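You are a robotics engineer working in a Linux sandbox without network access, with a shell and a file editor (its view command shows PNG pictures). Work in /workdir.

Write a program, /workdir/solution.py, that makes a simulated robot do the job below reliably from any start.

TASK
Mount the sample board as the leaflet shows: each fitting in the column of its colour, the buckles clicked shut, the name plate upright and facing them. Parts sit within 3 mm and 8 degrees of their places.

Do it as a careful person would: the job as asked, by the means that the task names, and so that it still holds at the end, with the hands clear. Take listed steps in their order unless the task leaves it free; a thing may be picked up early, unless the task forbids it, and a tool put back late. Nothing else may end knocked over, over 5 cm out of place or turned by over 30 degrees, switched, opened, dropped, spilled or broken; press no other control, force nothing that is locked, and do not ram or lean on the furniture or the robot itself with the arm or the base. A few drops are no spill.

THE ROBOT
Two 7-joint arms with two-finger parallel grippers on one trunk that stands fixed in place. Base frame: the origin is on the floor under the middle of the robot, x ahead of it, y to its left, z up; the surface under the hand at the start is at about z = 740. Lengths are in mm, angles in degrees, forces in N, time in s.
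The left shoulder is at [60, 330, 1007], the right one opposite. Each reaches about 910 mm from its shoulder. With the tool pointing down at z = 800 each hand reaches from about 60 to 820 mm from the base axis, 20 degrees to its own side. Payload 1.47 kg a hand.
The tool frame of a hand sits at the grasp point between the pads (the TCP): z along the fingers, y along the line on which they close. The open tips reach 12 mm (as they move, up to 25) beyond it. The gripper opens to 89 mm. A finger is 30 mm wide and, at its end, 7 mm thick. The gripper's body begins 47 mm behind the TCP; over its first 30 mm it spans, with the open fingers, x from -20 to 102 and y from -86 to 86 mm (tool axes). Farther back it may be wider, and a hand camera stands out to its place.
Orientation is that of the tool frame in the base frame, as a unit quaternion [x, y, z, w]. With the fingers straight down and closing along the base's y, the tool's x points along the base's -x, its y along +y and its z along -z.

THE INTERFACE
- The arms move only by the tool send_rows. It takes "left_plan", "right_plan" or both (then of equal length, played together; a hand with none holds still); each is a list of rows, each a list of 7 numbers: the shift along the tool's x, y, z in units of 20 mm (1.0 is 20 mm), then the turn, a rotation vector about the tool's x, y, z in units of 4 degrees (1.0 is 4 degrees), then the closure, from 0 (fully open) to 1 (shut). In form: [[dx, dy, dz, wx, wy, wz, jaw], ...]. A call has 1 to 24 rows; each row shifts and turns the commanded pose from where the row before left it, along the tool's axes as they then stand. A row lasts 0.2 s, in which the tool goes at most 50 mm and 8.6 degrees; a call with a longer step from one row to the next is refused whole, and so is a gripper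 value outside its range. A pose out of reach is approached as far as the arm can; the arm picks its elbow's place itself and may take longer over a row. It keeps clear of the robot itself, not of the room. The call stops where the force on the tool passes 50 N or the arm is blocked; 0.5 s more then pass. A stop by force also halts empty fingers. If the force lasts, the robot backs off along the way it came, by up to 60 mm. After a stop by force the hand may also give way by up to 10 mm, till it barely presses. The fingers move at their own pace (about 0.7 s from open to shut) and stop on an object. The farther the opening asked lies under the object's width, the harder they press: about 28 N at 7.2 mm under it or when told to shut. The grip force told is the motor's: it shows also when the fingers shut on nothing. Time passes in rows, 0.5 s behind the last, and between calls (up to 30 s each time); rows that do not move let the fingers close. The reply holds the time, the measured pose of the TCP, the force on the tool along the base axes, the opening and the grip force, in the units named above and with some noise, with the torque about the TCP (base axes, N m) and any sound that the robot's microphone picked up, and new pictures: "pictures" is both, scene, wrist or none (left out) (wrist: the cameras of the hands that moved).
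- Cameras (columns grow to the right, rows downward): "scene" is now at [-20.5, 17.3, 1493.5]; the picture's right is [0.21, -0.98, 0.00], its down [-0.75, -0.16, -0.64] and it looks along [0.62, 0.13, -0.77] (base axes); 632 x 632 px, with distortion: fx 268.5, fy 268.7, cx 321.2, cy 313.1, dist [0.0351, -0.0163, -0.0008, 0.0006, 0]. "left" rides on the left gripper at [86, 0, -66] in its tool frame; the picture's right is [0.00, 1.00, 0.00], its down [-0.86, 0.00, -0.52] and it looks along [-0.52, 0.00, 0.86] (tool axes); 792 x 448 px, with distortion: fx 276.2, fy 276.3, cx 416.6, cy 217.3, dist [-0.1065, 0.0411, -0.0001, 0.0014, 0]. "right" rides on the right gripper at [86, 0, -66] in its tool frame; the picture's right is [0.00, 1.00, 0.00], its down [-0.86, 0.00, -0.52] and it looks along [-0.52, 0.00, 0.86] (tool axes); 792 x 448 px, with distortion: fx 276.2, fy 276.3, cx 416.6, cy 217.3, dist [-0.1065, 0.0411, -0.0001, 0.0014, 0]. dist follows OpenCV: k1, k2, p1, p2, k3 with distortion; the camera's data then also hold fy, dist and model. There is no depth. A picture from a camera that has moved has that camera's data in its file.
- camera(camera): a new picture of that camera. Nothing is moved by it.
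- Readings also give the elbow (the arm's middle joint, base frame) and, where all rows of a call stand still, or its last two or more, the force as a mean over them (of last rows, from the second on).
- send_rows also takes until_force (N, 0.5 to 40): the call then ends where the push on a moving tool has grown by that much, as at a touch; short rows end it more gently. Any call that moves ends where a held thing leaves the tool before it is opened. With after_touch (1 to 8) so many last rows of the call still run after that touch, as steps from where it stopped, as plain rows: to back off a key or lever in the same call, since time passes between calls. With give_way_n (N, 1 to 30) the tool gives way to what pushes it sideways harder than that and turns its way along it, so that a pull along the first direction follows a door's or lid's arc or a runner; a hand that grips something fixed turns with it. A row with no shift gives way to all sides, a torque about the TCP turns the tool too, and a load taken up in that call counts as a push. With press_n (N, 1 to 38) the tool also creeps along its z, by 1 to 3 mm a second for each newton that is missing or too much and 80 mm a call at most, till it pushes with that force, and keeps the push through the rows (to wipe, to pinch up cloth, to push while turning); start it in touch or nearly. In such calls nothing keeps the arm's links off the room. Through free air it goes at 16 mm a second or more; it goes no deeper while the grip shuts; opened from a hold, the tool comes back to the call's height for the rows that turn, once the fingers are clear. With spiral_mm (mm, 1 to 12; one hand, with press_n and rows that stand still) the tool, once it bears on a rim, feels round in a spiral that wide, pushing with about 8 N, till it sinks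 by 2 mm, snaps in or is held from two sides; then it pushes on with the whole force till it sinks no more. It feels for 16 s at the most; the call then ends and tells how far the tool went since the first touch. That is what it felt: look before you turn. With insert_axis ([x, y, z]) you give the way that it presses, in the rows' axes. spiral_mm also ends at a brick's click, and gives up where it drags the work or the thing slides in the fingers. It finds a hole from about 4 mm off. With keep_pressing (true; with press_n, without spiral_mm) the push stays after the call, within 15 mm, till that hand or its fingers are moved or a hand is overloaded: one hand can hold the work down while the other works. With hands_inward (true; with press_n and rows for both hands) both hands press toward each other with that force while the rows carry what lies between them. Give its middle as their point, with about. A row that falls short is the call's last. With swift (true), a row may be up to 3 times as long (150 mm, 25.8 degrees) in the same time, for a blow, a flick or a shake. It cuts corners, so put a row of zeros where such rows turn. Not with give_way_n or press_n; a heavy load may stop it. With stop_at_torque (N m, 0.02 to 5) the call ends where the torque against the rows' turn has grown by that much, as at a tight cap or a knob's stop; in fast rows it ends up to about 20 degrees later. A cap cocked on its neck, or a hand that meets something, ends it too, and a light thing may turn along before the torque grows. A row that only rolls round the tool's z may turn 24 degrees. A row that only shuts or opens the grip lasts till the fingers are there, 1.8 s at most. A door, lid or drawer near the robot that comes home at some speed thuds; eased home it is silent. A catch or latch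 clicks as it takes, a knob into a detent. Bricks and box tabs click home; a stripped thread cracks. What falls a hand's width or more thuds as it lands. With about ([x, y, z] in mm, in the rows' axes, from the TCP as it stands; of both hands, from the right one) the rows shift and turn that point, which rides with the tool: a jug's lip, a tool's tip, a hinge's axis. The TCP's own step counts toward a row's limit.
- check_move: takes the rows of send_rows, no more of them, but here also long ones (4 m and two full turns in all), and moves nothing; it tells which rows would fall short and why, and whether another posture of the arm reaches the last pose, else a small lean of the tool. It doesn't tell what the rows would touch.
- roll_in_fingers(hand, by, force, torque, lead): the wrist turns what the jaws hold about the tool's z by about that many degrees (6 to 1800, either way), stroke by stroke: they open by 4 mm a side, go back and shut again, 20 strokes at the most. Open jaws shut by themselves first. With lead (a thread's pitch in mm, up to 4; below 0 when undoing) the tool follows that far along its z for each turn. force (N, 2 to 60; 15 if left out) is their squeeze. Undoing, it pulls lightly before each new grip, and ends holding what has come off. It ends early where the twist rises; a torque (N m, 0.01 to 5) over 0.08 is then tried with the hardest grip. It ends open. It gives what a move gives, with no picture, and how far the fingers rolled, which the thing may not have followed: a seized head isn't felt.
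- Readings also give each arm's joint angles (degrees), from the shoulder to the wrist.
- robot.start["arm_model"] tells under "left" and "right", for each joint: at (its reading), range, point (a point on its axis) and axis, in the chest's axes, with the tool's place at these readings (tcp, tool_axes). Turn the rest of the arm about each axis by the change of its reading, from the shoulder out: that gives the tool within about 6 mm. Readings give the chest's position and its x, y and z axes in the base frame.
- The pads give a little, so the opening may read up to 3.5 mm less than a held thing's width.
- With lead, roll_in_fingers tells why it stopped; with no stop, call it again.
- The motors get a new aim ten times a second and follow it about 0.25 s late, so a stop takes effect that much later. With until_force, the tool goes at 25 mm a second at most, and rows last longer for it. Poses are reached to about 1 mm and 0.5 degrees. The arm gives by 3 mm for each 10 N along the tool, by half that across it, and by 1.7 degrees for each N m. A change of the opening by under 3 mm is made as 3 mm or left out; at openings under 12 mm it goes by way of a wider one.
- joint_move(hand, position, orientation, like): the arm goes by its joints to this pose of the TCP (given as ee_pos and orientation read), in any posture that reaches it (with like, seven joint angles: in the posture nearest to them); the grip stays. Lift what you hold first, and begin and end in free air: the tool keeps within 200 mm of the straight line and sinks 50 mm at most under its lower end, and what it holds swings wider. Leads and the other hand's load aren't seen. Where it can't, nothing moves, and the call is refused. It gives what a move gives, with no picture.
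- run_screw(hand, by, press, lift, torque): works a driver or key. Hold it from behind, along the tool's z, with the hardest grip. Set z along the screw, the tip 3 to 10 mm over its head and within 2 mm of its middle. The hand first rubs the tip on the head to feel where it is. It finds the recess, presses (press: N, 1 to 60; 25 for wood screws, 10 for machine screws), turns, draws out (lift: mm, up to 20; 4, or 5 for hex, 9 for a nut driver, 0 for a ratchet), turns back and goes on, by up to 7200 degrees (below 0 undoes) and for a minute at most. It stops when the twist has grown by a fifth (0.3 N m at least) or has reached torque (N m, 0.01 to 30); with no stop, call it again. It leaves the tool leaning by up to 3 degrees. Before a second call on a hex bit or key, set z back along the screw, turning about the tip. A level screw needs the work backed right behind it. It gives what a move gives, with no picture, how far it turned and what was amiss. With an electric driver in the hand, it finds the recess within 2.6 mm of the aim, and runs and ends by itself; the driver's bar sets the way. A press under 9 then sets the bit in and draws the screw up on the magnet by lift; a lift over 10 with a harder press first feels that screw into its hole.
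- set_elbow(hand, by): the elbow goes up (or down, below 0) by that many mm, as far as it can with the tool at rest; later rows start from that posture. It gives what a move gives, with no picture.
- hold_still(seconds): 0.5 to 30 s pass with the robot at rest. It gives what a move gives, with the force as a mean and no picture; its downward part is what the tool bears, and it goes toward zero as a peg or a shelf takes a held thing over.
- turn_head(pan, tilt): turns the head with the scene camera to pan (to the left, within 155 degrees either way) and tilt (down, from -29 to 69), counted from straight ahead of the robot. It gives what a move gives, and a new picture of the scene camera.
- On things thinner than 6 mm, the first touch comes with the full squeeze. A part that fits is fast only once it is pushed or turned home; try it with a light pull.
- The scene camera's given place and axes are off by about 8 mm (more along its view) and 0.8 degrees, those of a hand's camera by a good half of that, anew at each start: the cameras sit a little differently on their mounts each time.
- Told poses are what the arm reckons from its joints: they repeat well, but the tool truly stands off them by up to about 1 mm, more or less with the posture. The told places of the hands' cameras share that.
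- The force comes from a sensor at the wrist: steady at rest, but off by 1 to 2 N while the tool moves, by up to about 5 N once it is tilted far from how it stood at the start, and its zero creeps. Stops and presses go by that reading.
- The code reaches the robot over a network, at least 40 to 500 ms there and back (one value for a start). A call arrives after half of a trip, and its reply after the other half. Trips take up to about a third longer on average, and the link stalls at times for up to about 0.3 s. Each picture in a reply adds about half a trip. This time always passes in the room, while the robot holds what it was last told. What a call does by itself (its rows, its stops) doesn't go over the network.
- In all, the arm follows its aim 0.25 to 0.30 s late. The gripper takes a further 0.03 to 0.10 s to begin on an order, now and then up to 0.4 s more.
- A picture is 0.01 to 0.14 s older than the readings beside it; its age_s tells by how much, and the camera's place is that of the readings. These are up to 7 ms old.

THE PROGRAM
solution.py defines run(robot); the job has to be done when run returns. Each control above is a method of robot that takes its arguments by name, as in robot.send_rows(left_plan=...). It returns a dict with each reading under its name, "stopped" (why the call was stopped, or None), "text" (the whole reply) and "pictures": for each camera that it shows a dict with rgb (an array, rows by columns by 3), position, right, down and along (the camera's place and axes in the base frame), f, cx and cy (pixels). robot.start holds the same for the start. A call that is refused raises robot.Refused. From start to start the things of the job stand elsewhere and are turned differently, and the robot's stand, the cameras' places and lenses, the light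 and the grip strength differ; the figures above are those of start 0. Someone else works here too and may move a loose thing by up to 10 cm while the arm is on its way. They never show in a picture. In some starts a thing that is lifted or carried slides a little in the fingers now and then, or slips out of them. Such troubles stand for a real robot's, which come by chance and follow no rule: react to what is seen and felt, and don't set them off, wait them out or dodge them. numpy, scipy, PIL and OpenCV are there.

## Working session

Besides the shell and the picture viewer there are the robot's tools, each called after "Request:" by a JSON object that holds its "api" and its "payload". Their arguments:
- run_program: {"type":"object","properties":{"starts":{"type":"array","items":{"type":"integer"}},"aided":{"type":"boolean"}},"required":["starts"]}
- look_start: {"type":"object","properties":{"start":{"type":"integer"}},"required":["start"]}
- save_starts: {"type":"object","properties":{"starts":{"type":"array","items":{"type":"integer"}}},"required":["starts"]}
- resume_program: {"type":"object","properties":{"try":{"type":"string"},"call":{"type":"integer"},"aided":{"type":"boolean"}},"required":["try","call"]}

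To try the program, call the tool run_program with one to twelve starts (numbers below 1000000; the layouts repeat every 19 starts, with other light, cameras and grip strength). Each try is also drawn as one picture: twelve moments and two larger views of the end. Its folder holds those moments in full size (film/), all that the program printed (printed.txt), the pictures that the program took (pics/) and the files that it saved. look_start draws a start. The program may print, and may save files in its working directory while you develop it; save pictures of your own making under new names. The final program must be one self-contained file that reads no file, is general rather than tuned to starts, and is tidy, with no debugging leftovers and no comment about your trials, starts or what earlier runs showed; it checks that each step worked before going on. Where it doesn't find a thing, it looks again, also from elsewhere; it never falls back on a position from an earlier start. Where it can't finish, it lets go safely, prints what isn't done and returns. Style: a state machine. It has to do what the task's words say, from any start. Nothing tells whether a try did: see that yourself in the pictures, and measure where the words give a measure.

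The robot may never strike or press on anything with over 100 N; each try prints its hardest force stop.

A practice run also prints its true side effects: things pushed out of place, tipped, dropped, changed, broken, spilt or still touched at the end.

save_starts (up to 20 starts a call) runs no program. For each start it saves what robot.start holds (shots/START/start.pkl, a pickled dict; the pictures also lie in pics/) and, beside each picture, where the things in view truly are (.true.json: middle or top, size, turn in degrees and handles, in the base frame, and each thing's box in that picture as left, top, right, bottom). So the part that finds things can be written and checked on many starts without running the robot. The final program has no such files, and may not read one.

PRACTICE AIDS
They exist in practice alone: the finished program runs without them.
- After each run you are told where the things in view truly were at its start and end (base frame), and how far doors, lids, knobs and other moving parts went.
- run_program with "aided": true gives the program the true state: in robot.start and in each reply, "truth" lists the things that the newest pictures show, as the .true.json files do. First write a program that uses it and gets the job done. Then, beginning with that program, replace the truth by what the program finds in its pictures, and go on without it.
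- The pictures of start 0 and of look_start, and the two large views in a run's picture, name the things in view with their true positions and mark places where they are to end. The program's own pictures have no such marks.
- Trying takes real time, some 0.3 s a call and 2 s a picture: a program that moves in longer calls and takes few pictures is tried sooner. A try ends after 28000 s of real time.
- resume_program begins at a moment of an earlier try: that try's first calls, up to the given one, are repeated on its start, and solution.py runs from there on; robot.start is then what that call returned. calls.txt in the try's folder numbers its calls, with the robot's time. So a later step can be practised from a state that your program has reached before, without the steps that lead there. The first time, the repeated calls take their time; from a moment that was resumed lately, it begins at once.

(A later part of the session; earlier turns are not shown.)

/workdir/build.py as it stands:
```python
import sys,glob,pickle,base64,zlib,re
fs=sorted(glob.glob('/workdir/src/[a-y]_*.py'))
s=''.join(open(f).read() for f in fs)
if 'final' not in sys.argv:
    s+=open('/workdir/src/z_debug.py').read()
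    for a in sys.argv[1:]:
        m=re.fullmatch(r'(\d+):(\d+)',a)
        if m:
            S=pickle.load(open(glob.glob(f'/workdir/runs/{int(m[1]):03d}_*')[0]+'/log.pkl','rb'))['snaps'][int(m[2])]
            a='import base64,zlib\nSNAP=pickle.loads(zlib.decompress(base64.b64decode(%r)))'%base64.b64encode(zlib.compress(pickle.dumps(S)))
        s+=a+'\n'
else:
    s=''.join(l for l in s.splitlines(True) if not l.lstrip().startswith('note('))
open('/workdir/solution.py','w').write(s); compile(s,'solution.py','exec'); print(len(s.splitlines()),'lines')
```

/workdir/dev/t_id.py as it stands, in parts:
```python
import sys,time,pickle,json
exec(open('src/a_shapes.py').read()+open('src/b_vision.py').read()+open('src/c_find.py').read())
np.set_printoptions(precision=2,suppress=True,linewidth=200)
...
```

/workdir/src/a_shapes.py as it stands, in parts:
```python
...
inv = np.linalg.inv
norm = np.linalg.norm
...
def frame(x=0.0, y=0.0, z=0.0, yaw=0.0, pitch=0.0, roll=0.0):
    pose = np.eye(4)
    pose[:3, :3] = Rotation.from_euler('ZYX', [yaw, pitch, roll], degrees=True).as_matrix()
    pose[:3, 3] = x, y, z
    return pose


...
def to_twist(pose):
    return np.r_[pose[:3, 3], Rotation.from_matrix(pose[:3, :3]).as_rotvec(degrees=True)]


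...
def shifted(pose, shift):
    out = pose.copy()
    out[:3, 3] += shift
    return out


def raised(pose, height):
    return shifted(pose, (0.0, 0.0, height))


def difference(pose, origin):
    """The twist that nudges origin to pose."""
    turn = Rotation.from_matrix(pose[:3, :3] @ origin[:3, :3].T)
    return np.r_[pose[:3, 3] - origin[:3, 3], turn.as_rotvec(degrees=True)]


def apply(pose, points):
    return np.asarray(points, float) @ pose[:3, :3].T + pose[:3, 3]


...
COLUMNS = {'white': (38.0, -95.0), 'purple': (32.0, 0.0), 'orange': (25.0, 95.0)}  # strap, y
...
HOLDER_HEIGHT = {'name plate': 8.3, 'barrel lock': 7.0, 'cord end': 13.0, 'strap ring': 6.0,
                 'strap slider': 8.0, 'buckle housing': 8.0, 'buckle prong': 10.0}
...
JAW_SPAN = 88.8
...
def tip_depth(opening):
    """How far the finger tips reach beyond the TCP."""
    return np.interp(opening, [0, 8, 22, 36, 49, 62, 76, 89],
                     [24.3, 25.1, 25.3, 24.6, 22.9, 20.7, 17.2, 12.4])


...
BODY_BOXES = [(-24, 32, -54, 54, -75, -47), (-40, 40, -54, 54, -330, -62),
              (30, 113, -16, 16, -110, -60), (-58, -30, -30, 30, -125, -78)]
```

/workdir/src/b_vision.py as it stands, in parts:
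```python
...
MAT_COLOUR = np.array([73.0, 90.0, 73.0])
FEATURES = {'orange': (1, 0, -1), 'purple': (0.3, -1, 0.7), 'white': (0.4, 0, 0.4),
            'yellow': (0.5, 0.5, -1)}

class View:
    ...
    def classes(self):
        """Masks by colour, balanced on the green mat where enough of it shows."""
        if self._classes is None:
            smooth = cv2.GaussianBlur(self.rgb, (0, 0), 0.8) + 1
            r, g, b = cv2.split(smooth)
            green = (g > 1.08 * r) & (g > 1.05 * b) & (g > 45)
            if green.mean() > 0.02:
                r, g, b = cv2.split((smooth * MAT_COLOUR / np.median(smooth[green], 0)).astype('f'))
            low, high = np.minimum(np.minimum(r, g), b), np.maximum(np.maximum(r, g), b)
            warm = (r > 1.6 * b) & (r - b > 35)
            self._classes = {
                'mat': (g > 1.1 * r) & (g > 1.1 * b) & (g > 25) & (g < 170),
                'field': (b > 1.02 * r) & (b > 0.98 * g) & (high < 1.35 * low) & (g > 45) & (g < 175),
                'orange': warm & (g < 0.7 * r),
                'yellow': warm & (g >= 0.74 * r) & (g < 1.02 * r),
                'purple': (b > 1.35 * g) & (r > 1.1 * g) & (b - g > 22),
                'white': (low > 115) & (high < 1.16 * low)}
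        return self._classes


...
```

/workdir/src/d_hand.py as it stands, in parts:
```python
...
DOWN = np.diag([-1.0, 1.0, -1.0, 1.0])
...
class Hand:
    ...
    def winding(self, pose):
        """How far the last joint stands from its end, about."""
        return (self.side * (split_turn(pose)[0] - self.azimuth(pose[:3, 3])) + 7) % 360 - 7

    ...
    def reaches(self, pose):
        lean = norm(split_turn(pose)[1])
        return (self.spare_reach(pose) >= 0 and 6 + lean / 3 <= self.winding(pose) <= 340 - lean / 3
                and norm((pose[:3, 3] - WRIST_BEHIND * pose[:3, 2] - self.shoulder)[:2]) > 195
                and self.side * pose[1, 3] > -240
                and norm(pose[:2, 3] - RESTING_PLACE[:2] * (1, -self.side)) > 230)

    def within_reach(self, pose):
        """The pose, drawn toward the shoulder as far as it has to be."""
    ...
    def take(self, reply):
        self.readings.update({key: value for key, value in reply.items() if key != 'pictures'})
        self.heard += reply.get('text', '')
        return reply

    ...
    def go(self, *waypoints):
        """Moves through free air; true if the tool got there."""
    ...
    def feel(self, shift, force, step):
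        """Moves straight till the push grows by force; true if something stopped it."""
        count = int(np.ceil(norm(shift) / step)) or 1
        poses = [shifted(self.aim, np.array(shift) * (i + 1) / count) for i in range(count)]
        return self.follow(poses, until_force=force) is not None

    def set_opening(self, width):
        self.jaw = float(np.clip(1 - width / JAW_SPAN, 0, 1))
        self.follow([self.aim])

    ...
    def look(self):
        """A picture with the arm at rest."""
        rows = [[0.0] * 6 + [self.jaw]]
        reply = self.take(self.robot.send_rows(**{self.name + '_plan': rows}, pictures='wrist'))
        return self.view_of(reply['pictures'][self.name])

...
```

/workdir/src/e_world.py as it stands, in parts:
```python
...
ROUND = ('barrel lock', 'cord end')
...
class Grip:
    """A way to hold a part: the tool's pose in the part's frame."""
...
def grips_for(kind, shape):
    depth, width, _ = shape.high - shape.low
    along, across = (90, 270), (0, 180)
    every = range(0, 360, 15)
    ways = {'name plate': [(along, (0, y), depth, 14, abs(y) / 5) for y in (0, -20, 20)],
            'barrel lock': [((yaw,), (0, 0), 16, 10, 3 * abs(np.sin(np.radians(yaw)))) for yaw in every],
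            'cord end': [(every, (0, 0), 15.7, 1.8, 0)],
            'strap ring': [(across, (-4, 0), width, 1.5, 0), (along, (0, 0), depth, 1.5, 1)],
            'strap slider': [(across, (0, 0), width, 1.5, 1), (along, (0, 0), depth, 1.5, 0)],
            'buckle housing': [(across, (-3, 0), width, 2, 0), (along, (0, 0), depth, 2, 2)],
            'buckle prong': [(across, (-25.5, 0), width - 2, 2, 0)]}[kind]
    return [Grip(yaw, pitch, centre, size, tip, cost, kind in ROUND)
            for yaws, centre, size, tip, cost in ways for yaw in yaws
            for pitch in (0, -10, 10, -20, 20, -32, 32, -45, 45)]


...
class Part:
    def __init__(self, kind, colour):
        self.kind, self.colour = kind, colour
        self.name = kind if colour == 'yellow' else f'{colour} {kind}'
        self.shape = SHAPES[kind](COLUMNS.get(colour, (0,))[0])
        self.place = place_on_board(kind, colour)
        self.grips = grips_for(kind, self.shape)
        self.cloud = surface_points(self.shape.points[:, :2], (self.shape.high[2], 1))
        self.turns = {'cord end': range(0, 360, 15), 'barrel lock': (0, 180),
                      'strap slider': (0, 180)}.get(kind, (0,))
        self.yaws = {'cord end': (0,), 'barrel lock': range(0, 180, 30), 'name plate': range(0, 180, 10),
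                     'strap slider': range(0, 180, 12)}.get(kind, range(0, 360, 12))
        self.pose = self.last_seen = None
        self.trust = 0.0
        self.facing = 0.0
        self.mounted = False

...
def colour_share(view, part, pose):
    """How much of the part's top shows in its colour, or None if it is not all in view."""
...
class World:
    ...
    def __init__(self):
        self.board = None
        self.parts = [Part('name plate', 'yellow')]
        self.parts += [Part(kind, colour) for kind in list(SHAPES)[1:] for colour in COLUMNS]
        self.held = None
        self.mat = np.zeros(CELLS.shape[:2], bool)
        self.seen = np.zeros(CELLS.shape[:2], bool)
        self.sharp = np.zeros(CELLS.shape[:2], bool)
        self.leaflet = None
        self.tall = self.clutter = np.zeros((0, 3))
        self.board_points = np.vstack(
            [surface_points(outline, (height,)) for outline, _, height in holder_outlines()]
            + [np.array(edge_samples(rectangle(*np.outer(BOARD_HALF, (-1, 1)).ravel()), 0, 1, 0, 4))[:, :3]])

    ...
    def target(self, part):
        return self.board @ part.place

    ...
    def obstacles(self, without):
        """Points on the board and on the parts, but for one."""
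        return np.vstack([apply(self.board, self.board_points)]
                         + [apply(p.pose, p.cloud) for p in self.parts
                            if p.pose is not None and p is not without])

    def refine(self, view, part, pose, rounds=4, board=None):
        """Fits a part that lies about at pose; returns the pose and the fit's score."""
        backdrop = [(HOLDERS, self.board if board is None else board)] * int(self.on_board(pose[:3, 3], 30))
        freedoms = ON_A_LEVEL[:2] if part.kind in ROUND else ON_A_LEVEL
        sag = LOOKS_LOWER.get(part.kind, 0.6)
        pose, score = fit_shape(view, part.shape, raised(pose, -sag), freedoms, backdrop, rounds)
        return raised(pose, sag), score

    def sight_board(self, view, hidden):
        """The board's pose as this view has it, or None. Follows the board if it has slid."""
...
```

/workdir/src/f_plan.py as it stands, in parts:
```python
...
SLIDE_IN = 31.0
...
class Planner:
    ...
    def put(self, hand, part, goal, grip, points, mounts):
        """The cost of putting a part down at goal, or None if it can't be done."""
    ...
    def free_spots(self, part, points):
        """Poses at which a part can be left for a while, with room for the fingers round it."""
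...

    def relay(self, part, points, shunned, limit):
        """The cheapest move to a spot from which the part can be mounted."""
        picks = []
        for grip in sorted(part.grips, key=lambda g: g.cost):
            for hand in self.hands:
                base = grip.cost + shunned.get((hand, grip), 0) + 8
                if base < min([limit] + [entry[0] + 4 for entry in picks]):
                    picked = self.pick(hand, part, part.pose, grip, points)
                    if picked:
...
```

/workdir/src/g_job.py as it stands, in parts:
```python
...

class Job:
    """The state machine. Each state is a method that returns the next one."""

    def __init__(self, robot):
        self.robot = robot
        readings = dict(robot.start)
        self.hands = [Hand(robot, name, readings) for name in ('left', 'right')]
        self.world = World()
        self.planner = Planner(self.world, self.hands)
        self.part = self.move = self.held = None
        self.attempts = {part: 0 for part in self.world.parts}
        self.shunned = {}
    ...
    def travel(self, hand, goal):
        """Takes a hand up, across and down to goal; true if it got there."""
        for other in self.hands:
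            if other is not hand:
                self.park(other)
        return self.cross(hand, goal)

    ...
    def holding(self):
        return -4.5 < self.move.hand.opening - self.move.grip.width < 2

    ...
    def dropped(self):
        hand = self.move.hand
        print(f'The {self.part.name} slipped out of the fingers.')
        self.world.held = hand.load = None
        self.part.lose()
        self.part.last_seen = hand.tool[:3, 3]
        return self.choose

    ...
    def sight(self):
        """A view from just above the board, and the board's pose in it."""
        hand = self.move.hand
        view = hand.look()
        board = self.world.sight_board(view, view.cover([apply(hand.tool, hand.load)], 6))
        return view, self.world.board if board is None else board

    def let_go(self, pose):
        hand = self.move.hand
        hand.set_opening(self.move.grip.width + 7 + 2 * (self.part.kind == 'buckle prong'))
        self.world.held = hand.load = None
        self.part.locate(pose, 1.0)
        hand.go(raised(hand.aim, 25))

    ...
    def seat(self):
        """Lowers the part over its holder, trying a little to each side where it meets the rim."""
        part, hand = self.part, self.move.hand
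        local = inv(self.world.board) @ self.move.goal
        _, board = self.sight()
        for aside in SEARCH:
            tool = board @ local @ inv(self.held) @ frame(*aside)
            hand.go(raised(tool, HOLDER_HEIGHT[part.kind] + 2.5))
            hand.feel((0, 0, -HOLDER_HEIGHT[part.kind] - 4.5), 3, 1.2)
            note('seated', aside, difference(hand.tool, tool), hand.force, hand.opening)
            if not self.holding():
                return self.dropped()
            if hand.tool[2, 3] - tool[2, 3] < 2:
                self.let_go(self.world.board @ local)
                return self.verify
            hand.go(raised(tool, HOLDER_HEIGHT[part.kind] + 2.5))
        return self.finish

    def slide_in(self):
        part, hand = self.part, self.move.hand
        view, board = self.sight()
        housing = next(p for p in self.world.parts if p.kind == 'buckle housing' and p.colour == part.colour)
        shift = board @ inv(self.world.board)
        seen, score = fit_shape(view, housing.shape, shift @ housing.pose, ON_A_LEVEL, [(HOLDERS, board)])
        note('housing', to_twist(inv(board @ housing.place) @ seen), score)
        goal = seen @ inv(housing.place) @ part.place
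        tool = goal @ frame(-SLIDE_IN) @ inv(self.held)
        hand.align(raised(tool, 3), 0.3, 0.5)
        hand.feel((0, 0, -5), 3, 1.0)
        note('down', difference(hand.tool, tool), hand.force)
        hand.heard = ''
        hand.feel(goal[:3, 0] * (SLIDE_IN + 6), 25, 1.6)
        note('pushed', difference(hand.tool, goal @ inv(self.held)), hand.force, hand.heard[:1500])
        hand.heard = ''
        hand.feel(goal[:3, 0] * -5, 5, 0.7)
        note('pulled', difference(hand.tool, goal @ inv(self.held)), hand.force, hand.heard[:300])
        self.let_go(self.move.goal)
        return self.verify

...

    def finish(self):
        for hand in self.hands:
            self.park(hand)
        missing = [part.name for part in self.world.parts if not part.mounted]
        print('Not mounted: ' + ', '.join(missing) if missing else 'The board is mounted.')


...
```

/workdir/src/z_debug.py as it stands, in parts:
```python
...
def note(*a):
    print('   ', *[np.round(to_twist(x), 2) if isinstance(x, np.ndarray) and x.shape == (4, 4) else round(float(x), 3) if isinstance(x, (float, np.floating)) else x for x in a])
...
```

View /workdir/v/a.png

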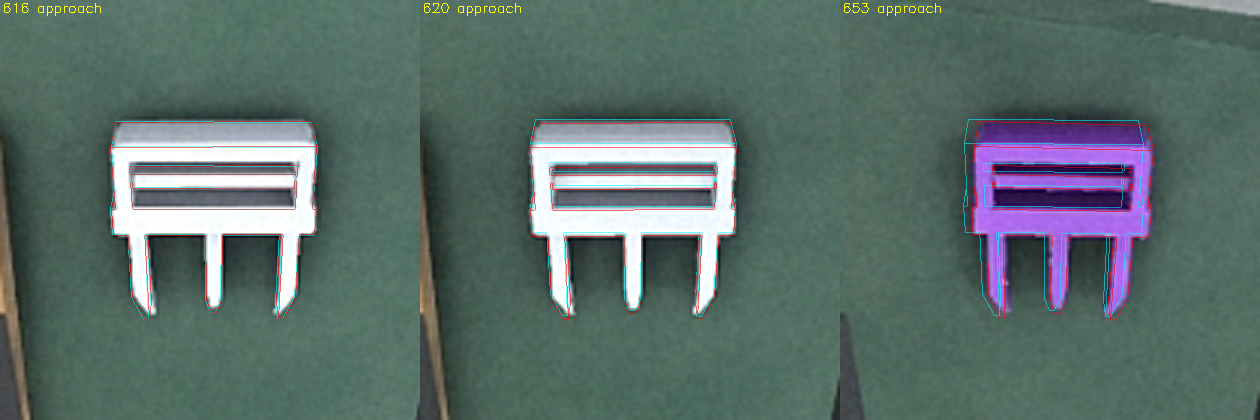

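```bash
cd /workdir && python - <<'EOF'
import re
def sub(f,a,b,n=1):
    s=open(f).read(); assert s.count(a)>=1,(f,a); open(f,'w').write(s.replace(a,b) if n==0 else s.replace(a,b,n))
B='src/b_vision.py'
sub(B,"""FEATURES = {'orange': (1, 0, -1), 'purple': (0.3, -1, 0.7), 'white': (0.4, 0, 0.4),
            'yellow': (0.5, 0.5, -1)}""","""FEATURES = {'orange': (1, 0, -1), 'purple': (0.3, -1, 0.7), 'white': (0.4, 0, 0.4)}""")
sub(B,"""            warm = (r > 1.6 * b) & (r - b > 35)
""","")
sub(B,"""                'orange': warm & (g < 0.7 * r),
                'yellow': warm & (g >= 0.74 * r) & (g < 1.02 * r),
""","""                'orange': (r > 1.55 * b) & (r - b > 35) & (g < 1.15 * r),
""")
sub(B,"""'white': (low > 115) & (high < 1.16 * low)}""","""'white': (low > 115) & (high < 1.16 * low) | (smooth.min(2) > 215)}""")
sub(B,'''"""Masks by colour, balanced on the green mat where enough of it shows."""''','''"""Masks by colour, balanced on the green mat. Yellow counts as orange."""''')
E='src/e_world.py'
sub(E,"self.name = kind if colour == 'yellow' else f'{colour} {kind}'","self.name = kind if kind == 'name plate' else f'{colour} {kind}'")
sub(E,"Part('name plate', 'yellow')","Part('name plate', 'orange')")
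sub(E,"SHAPES[kind](COLUMNS.get(colour, (0,))[0])","SHAPES[kind](COLUMNS[colour][0])")
sub(E,"""    return [Grip(yaw, pitch, centre, size, tip, cost, kind in ROUND)
            for yaws, centre, size, tip, cost in ways for yaw in yaws
            for pitch in (0, -10, 10, -20, 20, -32, 32, -45, 45)]
""","""    grips = [Grip(yaw, pitch, centre, size, tip, cost, kind in ROUND)
             for yaws, centre, size, tip, cost in ways for yaw in yaws
             for pitch in (0, -10, 10, -20, 20, -32, 32, -45, 45)]
    return [grip for grip in grips if apply(grip.pose, BODY_CORNERS)[:, 2].min() > 8]
""")
A='src/a_shapes.py'
s=open(A).read()
s+="BODY_CORNERS = np.vstack([list(itertools.product(b[:2], b[2:4], b[4:])) for b in BODY_BOXES])\n"
open(A,'w').write(s)
D='src/d_hand.py'
sub(D,"self.heard += reply.get('text', '')","self.heard += str(reply.get('heard', ''))")
G='src/g_job.py'
s=open(G).read()
i=s.index("    def slide_in(self):"); j=s.index("    def finish(self):")
s=s[:i]+'''    def put_aside(self):
        """Takes a part that won't go in to a free spot, to be gripped anew."""
        part, move = self.part, self.move
        spot = self.planner.nearest_spot(move.hand, part, move.grip)
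        if spot is None:
            return self.finish
        move.goal, move.mounts = spot, False
        return self.carry

    def slide_in(self):
        """Slides the plug along the board into its housing, as far as it goes freely."""
        part, hand = self.part, self.move.hand
        _, board = self.sight()
        forward = board[:3, 0]
        for aside in (0, 1.5, -1.5):
            home = board @ part.place @ frame(0, aside) @ inv(self.held)
            start = shifted(home, -SLIDE_IN * forward)
            hand.go(raised(start, 4))
            hand.feel((0, 0, -6), 2.5, 1.2)
            note('down', difference(hand.tool, start), hand.force)
            hand.go(raised(start, hand.tool[2, 3] - start[2, 3] + 0.7))
            hand.feel(forward * (SLIDE_IN - 2), 3, 2)
            short = (home[:3, 3] - hand.tool[:3, 3]) @ forward
            note('slid', aside, short, difference(hand.tool, home), hand.force)
            if not self.holding():
                return self.dropped()
            if short < 5:
                self.let_go(self.world.target(part) @ frame(-short))
                return self.click
            hand.feel(forward * (short - SLIDE_IN), 4, 2)
        return self.put_aside

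    def click(self):
        """Squeezes the buckle end to end, which leaves the loose board where it is."""
        part, world = self.part, self.world
        tools = [world.target(part) @ frame(BUCKLE_MIDDLE, 0, 2 + tip_depth(BUCKLE_LENGTH), yaw) @ DOWN
                 for yaw in (90, 270)]
        hand, tool = min(((hand, tool) for hand in self.hands for tool in tools if hand.reaches(tool)),
                         key=lambda way: 400 * way[0].parked
                         + abs(way[0].winding(way[1]) - way[0].winding(way[0].aim)))
        self.move.hand = hand
        hand.jaw = 1 - (BUCKLE_LENGTH + 11) / JAW_SPAN
        self.travel(hand, raised(tool, 25))
        stopped = hand.feel((0, 0, -25), 4, 3)
        hand.heard = ''
        if not stopped:
            for w in (68, 65, 62, 0):
                hand.set_opening(w)
                note(w, hand.opening, hand.readings[hand.name + '_grip_force'], hand.force, hand.heard)
        hand.set_opening(BUCKLE_LENGTH + 10)
        hand.go(raised(hand.aim, 25))
        part.pose = world.target(part)
        return self.verify

    def verify(self):
        part, hand, world = self.part, self.move.hand, self.world
        hand.go(hand.within_reach(raised(hand.aim, 20)))
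        view = hand.look()
        board = world.sight_board(view, False)
        board = world.board if board is None else board
        expected = board @ inv(world.board) @ part.pose
        pose, score = world.refine(view, part, expected, 5, board)
        note('verify', to_twist(inv(expected) @ pose), score, colour_share(view, part, pose))
        part.pose = world.board @ inv(board) @ pose
        part.mounted = True
        return self.choose

'''+s[j:]
s=s.replace("""            hand.go(raised(tool, HOLDER_HEIGHT[part.kind] + 2.5))
        return self.finish
""","""            hand.go(raised(tool, HOLDER_HEIGHT[part.kind] + 2.5))
        return self.put_aside
""")
s=s.replace("\n\n\nclass Job:","\nBUCKLE_LENGTH, BUCKLE_MIDDLE = 71.0, 8.5  # closed, and in the plug's frame\n\n\nclass Job:",1)
open(G,'w').write(s)
F='src/f_plan.py'
sub(F,"    def relay(self, part,",'''    def nearest_spot(self, hand, part, grip):
        """The nearest free spot at which a hand can leave the part that it holds."""
        points = self.world.obstacles(part)

        def way(spot):
            tool = spot @ grip.pose
            return norm(tool[:2, 3] - hand.aim[:2, 3]) + abs(hand.winding(tool) - hand.winding(hand.aim))

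        for spot in sorted(self.free_spots(part, points), key=way)[:400]:
            cost = self.put(hand, part, spot, grip, points, False)
            if cost is not None and cost < 1:
                return spot
        return None

    def relay(self, part,''')
EOF
python build.py
```

```text
1982 lines
```

Request:
{"api": "run_program", "payload": {"starts": [1,2], "aided": true}}

```text
start 1: the program ran to its end; ended at 888 s after 528 calls; force stops 0; side effects: none; picture: runs/012_start1/film.png
truly, at the start (base frame, mm): orange buckle housing middle [470.0, 297.0, 746.0], turned -79.0 degrees; orange strap slider middle [528.0, 115.0, 744.0], turned 17.0 degrees; orange strap ring middle [387.0, 211.0, 744.0], turned -139.0 degrees; orange barrel lock middle [678.0, -280.0, 755.0], turned -39.0 degrees; orange cord end middle [549.0, -542.0, 749.0], turned 11.0 degrees; purple buckle housing middle [576.0, -305.0, 746.0], turned -100.0 degrees; purple strap slider middle [371.0, 9.0, 744.0], turned 109.0 degrees; purple strap ring middle [702.0, 194.0, 744.0], turned 74.0 degrees; purple barrel lock middle [369.0, -344.0, 755.0], turned 106.0 degrees; purple cord end middle [548.0, -374.0, 749.0], turned 137.0 degrees; white buckle housing middle [512.0, 179.0, 746.0], turned -100.0 degrees; white strap slider middle [646.0, -360.0, 744.0], turned -74.0 degrees; white strap ring middle [643.0, 325.0, 744.0], turned -131.0 degrees; white barrel lock middle [655.0, -431.0, 755.0], turned 96.0 degrees; white cord end middle [639.0, 177.0, 749.0], turned -74.0 degrees; name plate middle [690.0, -488.0, 756.0], turned -84.0 degrees
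truly, at the end (base frame, mm): orange buckle housing middle [494.0, 14.0, 762.0], turned -90.0 degrees; orange strap slider middle [545.0, 14.0, 760.0], turned 90.0 degrees; orange strap ring middle [585.0, 15.0, 760.0], turned -90.0 degrees; orange barrel lock middle [630.0, 37.0, 771.0], turned 90.0 degrees; purple buckle housing middle [493.0, -81.0, 762.0], turned -90.0 degrees; purple strap slider middle [545.0, -80.0, 760.0], turned 90.0 degrees; purple strap ring middle [585.0, -80.0, 760.0], turned -90.0 degrees; purple barrel lock middle [631.0, -58.0, 771.0], turned -88.0 degrees; purple cord end middle [630.0, -102.0, 765.0], turned 167.0 degrees; white buckle housing middle [493.0, -175.0, 762.0], turned -90.0 degrees; white strap slider middle [544.0, -176.0, 760.0], turned 90.0 degrees; white strap ring middle [586.0, -175.0, 760.0], turned -89.0 degrees; white barrel lock middle [630.0, -153.0, 771.0], turned -91.0 degrees; white cord end middle [630.0, -197.0, 765.0], turned 2.0 degrees; name plate middle [658.0, -80.0, 773.0], turned -90.0 degrees; orange buckle prong middle [472.0, 14.0, 762.0], turned -90.0 degrees
40, 0]
    plan mounts cost 3.062 gripyaw 180 pitch 0 open 54.0 facing 0.0 [ 460.95 -326.52  740.      0.      0.     -0.11]
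    grasped 40.0 40.0 [-0.   -0.04  0.    0.    0.   -0.23] [ 0.15  0.07  0.19  0.    0.11 -0.23] [0.5 0.4 1.5]
     
[469-473] t=777 cpu=0.0 grasp purple buckle prong right J=[-4, 7, 4, 149, -1, 25, 2]
[473-477] t=783 cpu=0.0 carry purple buckle prong right J=[35, 10, 0, 136, 0, 34, 35]
    board [ 1.62 -0.36 -0.07  0.06 -0.    0.21] 1.0
    down [ 0.31 -0.31  0.18  0.05  0.   -0.18] [0.5 0.4 1.6]
    slid 0 2.484 [-2.49  0.23  0.48  0.05  0.   -0.18] [0.5 0.4 1.3]
[477-484] t=793 cpu=0.0 slide_in purple buckle prong right J=[33, 12, 0, 131, 0, 37, 33]
    68 72.0 8.3 [0.5 0.5 1.4] 
    65 72.0 15.2 [0.7 0.5 1.5] 
    SOUND 491 ['heard: snap']
    62 70.9 24.4 [0.6 0.7 2.2] snap
    0 70.9 24.6 [0.5 0.5 2.2] snap
[484-494] t=821 cpu=0.0 click purple buckle prong right J=[31, 18, 0, 124, 0, 38, 121]
    board [ 1.46 -0.51  0.04 -0.02 -0.14  0.21] 0.89
    verify [-1.4   0.21  0.    0.   -0.    0.58] 0.523 0.958
[494-496] t=823 cpu=0.1 verify purple buckle prong right J=[31, 15, 0, 123, 0, 41, 121]
[496-499] t=831 cpu=0.1 approach orange buckle prong right J=[-16, 15, 2, 119, -1, 46, -156]
    plan mounts cost 0.782 gripyaw 0 pitch 0 open 47.0 facing 0.0 [ 566.29 -467.97  740.      0.      0.    -37.46]
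    grasped 33.1 33.0 [ 0.2   0.27 -0.   -0.   -0.    0.01] [ 0.45  0.16  0.49 -0.07  0.15  0.01] [0.6 0.8 1.4]
     
[499-503] t=838 cpu=0.0 grasp orange buckle prong right J=[-16, 24, 2, 121, -1, 35, -156]
[503-507] t=844 cpu=0.0 carry orange buckle prong right J=[42, 19, 3, 122, -1, 38, -135]
    board [ 2.36 -0.18  0.02 -0.04 -0.01  0.2 ] 1.0
    down [ 0.55  0.08 -0.13  0.18 -0.06 -0.29] [0.7 0.6 1.7]
    slid 0 2.353 [-2.35 -0.37  0.56  0.18 -0.06 -0.29] [0.5 0.6 1. ]
[507-514] t=854 cpu=0.1 slide_in orange buckle prong right J=[39, 21, 3, 117, -2, 41, -138]
    68 72.0 8.3 [-1.7  1.6  1.4] 
    65 72.0 15.5 [-2.4  1.2  2.4] 
    SOUND 521 ['heard: snap']
    62 70.9 24.9 [-1.9  1.2  2. ] snap
    0 70.9 24.4 [-1.8  1.2  2. ] snap
[514-524] t=882 cpu=0.0 click orange buckle prong right J=[38, 27, 1, 110, -1, 43, -51]
    board [ 0.05 -0.63 -0.23 -0.02  0.03  0.  ] 0.966
    verify [-0.3  -0.93 -0.   -0.   -0.    0.22] 0.607 0.99
[524-526] t=883 cpu=0.1 verify orange buckle prong right J=[38, 25, 1, 110, -1, 46, -50]
The board is mounted.
[526-528] t=888 cpu=0.0 finish orange buckle prong right J=[-13, -43, -2, 156, -2, 68, -158]

start 2: the program ran to its end; ended at 1143 s after 692 calls; force stops 0; side effects: none; picture: runs/012_start2/film.png
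truly, at the start (base frame, mm): orange buckle housing middle [595.0, 478.0, 746.0], turned -80.0 degrees; orange strap slider middle [617.0, 344.0, 744.0], turned -48.0 degrees; orange strap ring middle [560.0, 281.0, 744.0], turned -134.0 degrees; orange barrel lock middle [596.0, -157.0, 755.0], turned -104.0 degrees; orange cord end middle [496.0, -280.0, 749.0], turned 104.0 degrees; purple buckle housing middle [729.0, -136.0, 746.0], turned -117.0 degrees; purple strap slider middle [753.0, 313.0, 744.0], turned 94.0 degrees; purple strap ring middle [458.0, 483.0, 744.0], turned -109.0 degrees; purple barrel lock middle [421.0, -86.0, 755.0], turned -138.0 degrees; purple cord end middle [626.0, -258.0, 749.0], turned -16.0 degrees; white buckle housing middle [436.0, 411.0, 746.0], turned -96.0 degrees; white strap slider middle [572.0, -211.0, 744.0], turned 78.0 degrees; white strap ring middle [820.0, 429.0, 744.0], turned 162.0 degrees; white barrel lock middle [752.0, -291.0, 755.0], turned -9.0 degrees; white cord end middle [530.0, 598.0, 749.0], turned 11.0 degrees; name plate middle [568.0, -399.0, 756.0], turned 5.0 degrees
truly, at the end (base frame, mm): orange buckle housing middle [542.0, 166.0, 762.0], turned -90.0 degrees; orange strap slider middle [594.0, 165.0, 760.0], turned -89.0 degrees; orange strap ring middle [634.0, 165.0, 760.0], turned -90.0 degrees; orange barrel lock middle [681.0, 187.0, 771.0], turned 98.0 degrees; purple buckle housing middle [543.0, 70.0, 762.0], turned -90.0 degrees; purple strap slider middle [594.0, 71.0, 760.0], turned -89.0 degrees; purple strap ring middle [636.0, 70.0, 760.0], turned -90.0 degrees; purple barrel lock middle [680.0, 92.0, 771.0], turned 93.0 degrees; purple cord end middle [681.0,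 48.0, 765.0], turned 0.0 degrees; white buckle housing middle [543.0, -24.0, 762.0], turned -90.0 degrees; white strap slider middle [594.0, -24.0, 760.0], turned 90.0 degrees; white strap ring middle [637.0, -24.0, 760.0], turned -89.0 degrees; white barrel lock middle [680.0, -3.0, 771.0], turned 92.0 degrees; white cord end middle [680.0, -46.0, 765.0], turned 71.0 degrees; name plate middle [708.0, 70.0, 773.0], turned 90.0 degrees; orange buckle prong middle [520.0, 166.0, 762.0], turned -90.0 degrees
e prong right J=[12, 8, 3, 146, -1, 25, -13]
[627-631] t=1022 cpu=0.0 carry purple buckle prong right J=[44, 31, 1, 104, -1, 45, 45]
    board [ 0.23  0.45 -0.15  0.    0.01 -0.06] 1.0
    down [ 0.45 -0.02  0.13 -0.15 -0.02  0.14] [ 0.  -0.1  0.3]
    slid 0 20.75 [-20.75  -0.23   0.33  -0.15  -0.02   0.14] [ 0.2  0.1 -0.2]
    down [ 0.26  0.18  0.33 -0.15 -0.02  0.25] [0.2 0.  0.2]
    slid 1.5 24.745 [-24.74  -0.13   0.13  -0.15  -0.02   0.25] [0. 0. 0.]
    down [ 0.04 -0.02  0.13 -0.15 -0.02  0.14] [0.3 0.1 0.4]
    slid -1.5 2.556 [-2.56 -0.13  0.93 -0.15 -0.02  0.14] [0.2 0.1 0. ]
[631-648] t=1046 cpu=0.1 slide_in purple buckle prong right J=[42, 33, 1, 98, -1, 48, 43]
    68 71.9 8.0 [ 0.   0.3 -0.1] 
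    65 71.9 15.5 [-0.1  0.2  0.3] 
    SOUND 655 ['heard: snap']
    62 70.7 24.3 [0.1 0.  0.8] snap
    0 70.7 24.5 [0.2 0.  0.9] snap
[648-658] t=1074 cpu=0.0 click purple buckle prong right J=[41, 39, -1, 90, 0, 51, 130]
    board [-0.06  0.33  0.08 -0.08 -0.06 -0.04] 0.947
    verify [-1.43  0.44  0.    0.   -0.    1.24] 0.542 0.963
[658-660] t=1076 cpu=0.1 verify purple buckle prong right J=[41, 37, -1, 89, 0, 54, 130]
[660-663] t=1081 cpu=0.1 approach orange buckle prong right J=[3, 13, -1, 123, 0, 44, 158]
    plan mounts cost 1.515 gripyaw 0 pitch 0 open 47.0 facing 0.0 [ 570.35 -302.18  740.      0.      0.     24.59]
    grasped 33.2 33.0 [ 0.16 -0.34  0.    0.   -0.   -0.22] [-0.36 -0.41 -0.   -0.11 -0.02 -0.22] [0.1 0.1 0.3]
     
[663-667] t=1087 cpu=0.0 grasp orange buckle prong right J=[4, 22, -1, 125, 1, 33, 157]
[667-671] t=1098 cpu=0.0 carry orange buckle prong right J=[49, 44, 2, 82, -2, 55, -128]
    board [-0.1   0.86  0.31  0.02 -0.04 -0.02] 1.0
    down [ 0.02 -0.16 -0.06 -0.25  0.02 -0.12] [0.2 0.3 0.4]
    slid 0 2.28 [-2.28  0.11  0.32 -0.25  0.13 -0.12] [-0.1  0.2 -0.3]
[671-678] t=1108 cpu=0.1 slide_in orange buckle prong right J=[47, 47, 3, 74, -3, 59, -130]
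    68 71.9 8.2 [ 0.   0.2 -0.1] 
    65 71.9 14.8 [0.2 0.1 0.3] 
    SOUND 685 ['heard: snap']
    62 70.7 24.7 [0.6 0.1 0.8] snap
    0 70.7 24.8 [0.5 0.  0.8] snap
[678-688] t=1136 cpu=0.0 click orange buckle prong right J=[45, 54, 2, 64, -2, 62, -43]
    board [ 0.44  0.69  0.11 -0.03 -0.04 -0.08] 0.973
    verify [-1.5   0.51  0.   -0.    0.   -1.18] 0.586 0.98
[688-690] t=1139 cpu=0.1 verify orange buckle prong right J=[45, 52, 2, 63, -2, 64, -43]
The board is mounted.
[690-692] t=1143 cpu=0.0 finish orange buckle prong right J=[-13, -43, -2, 156, -2, 67, -158]
```

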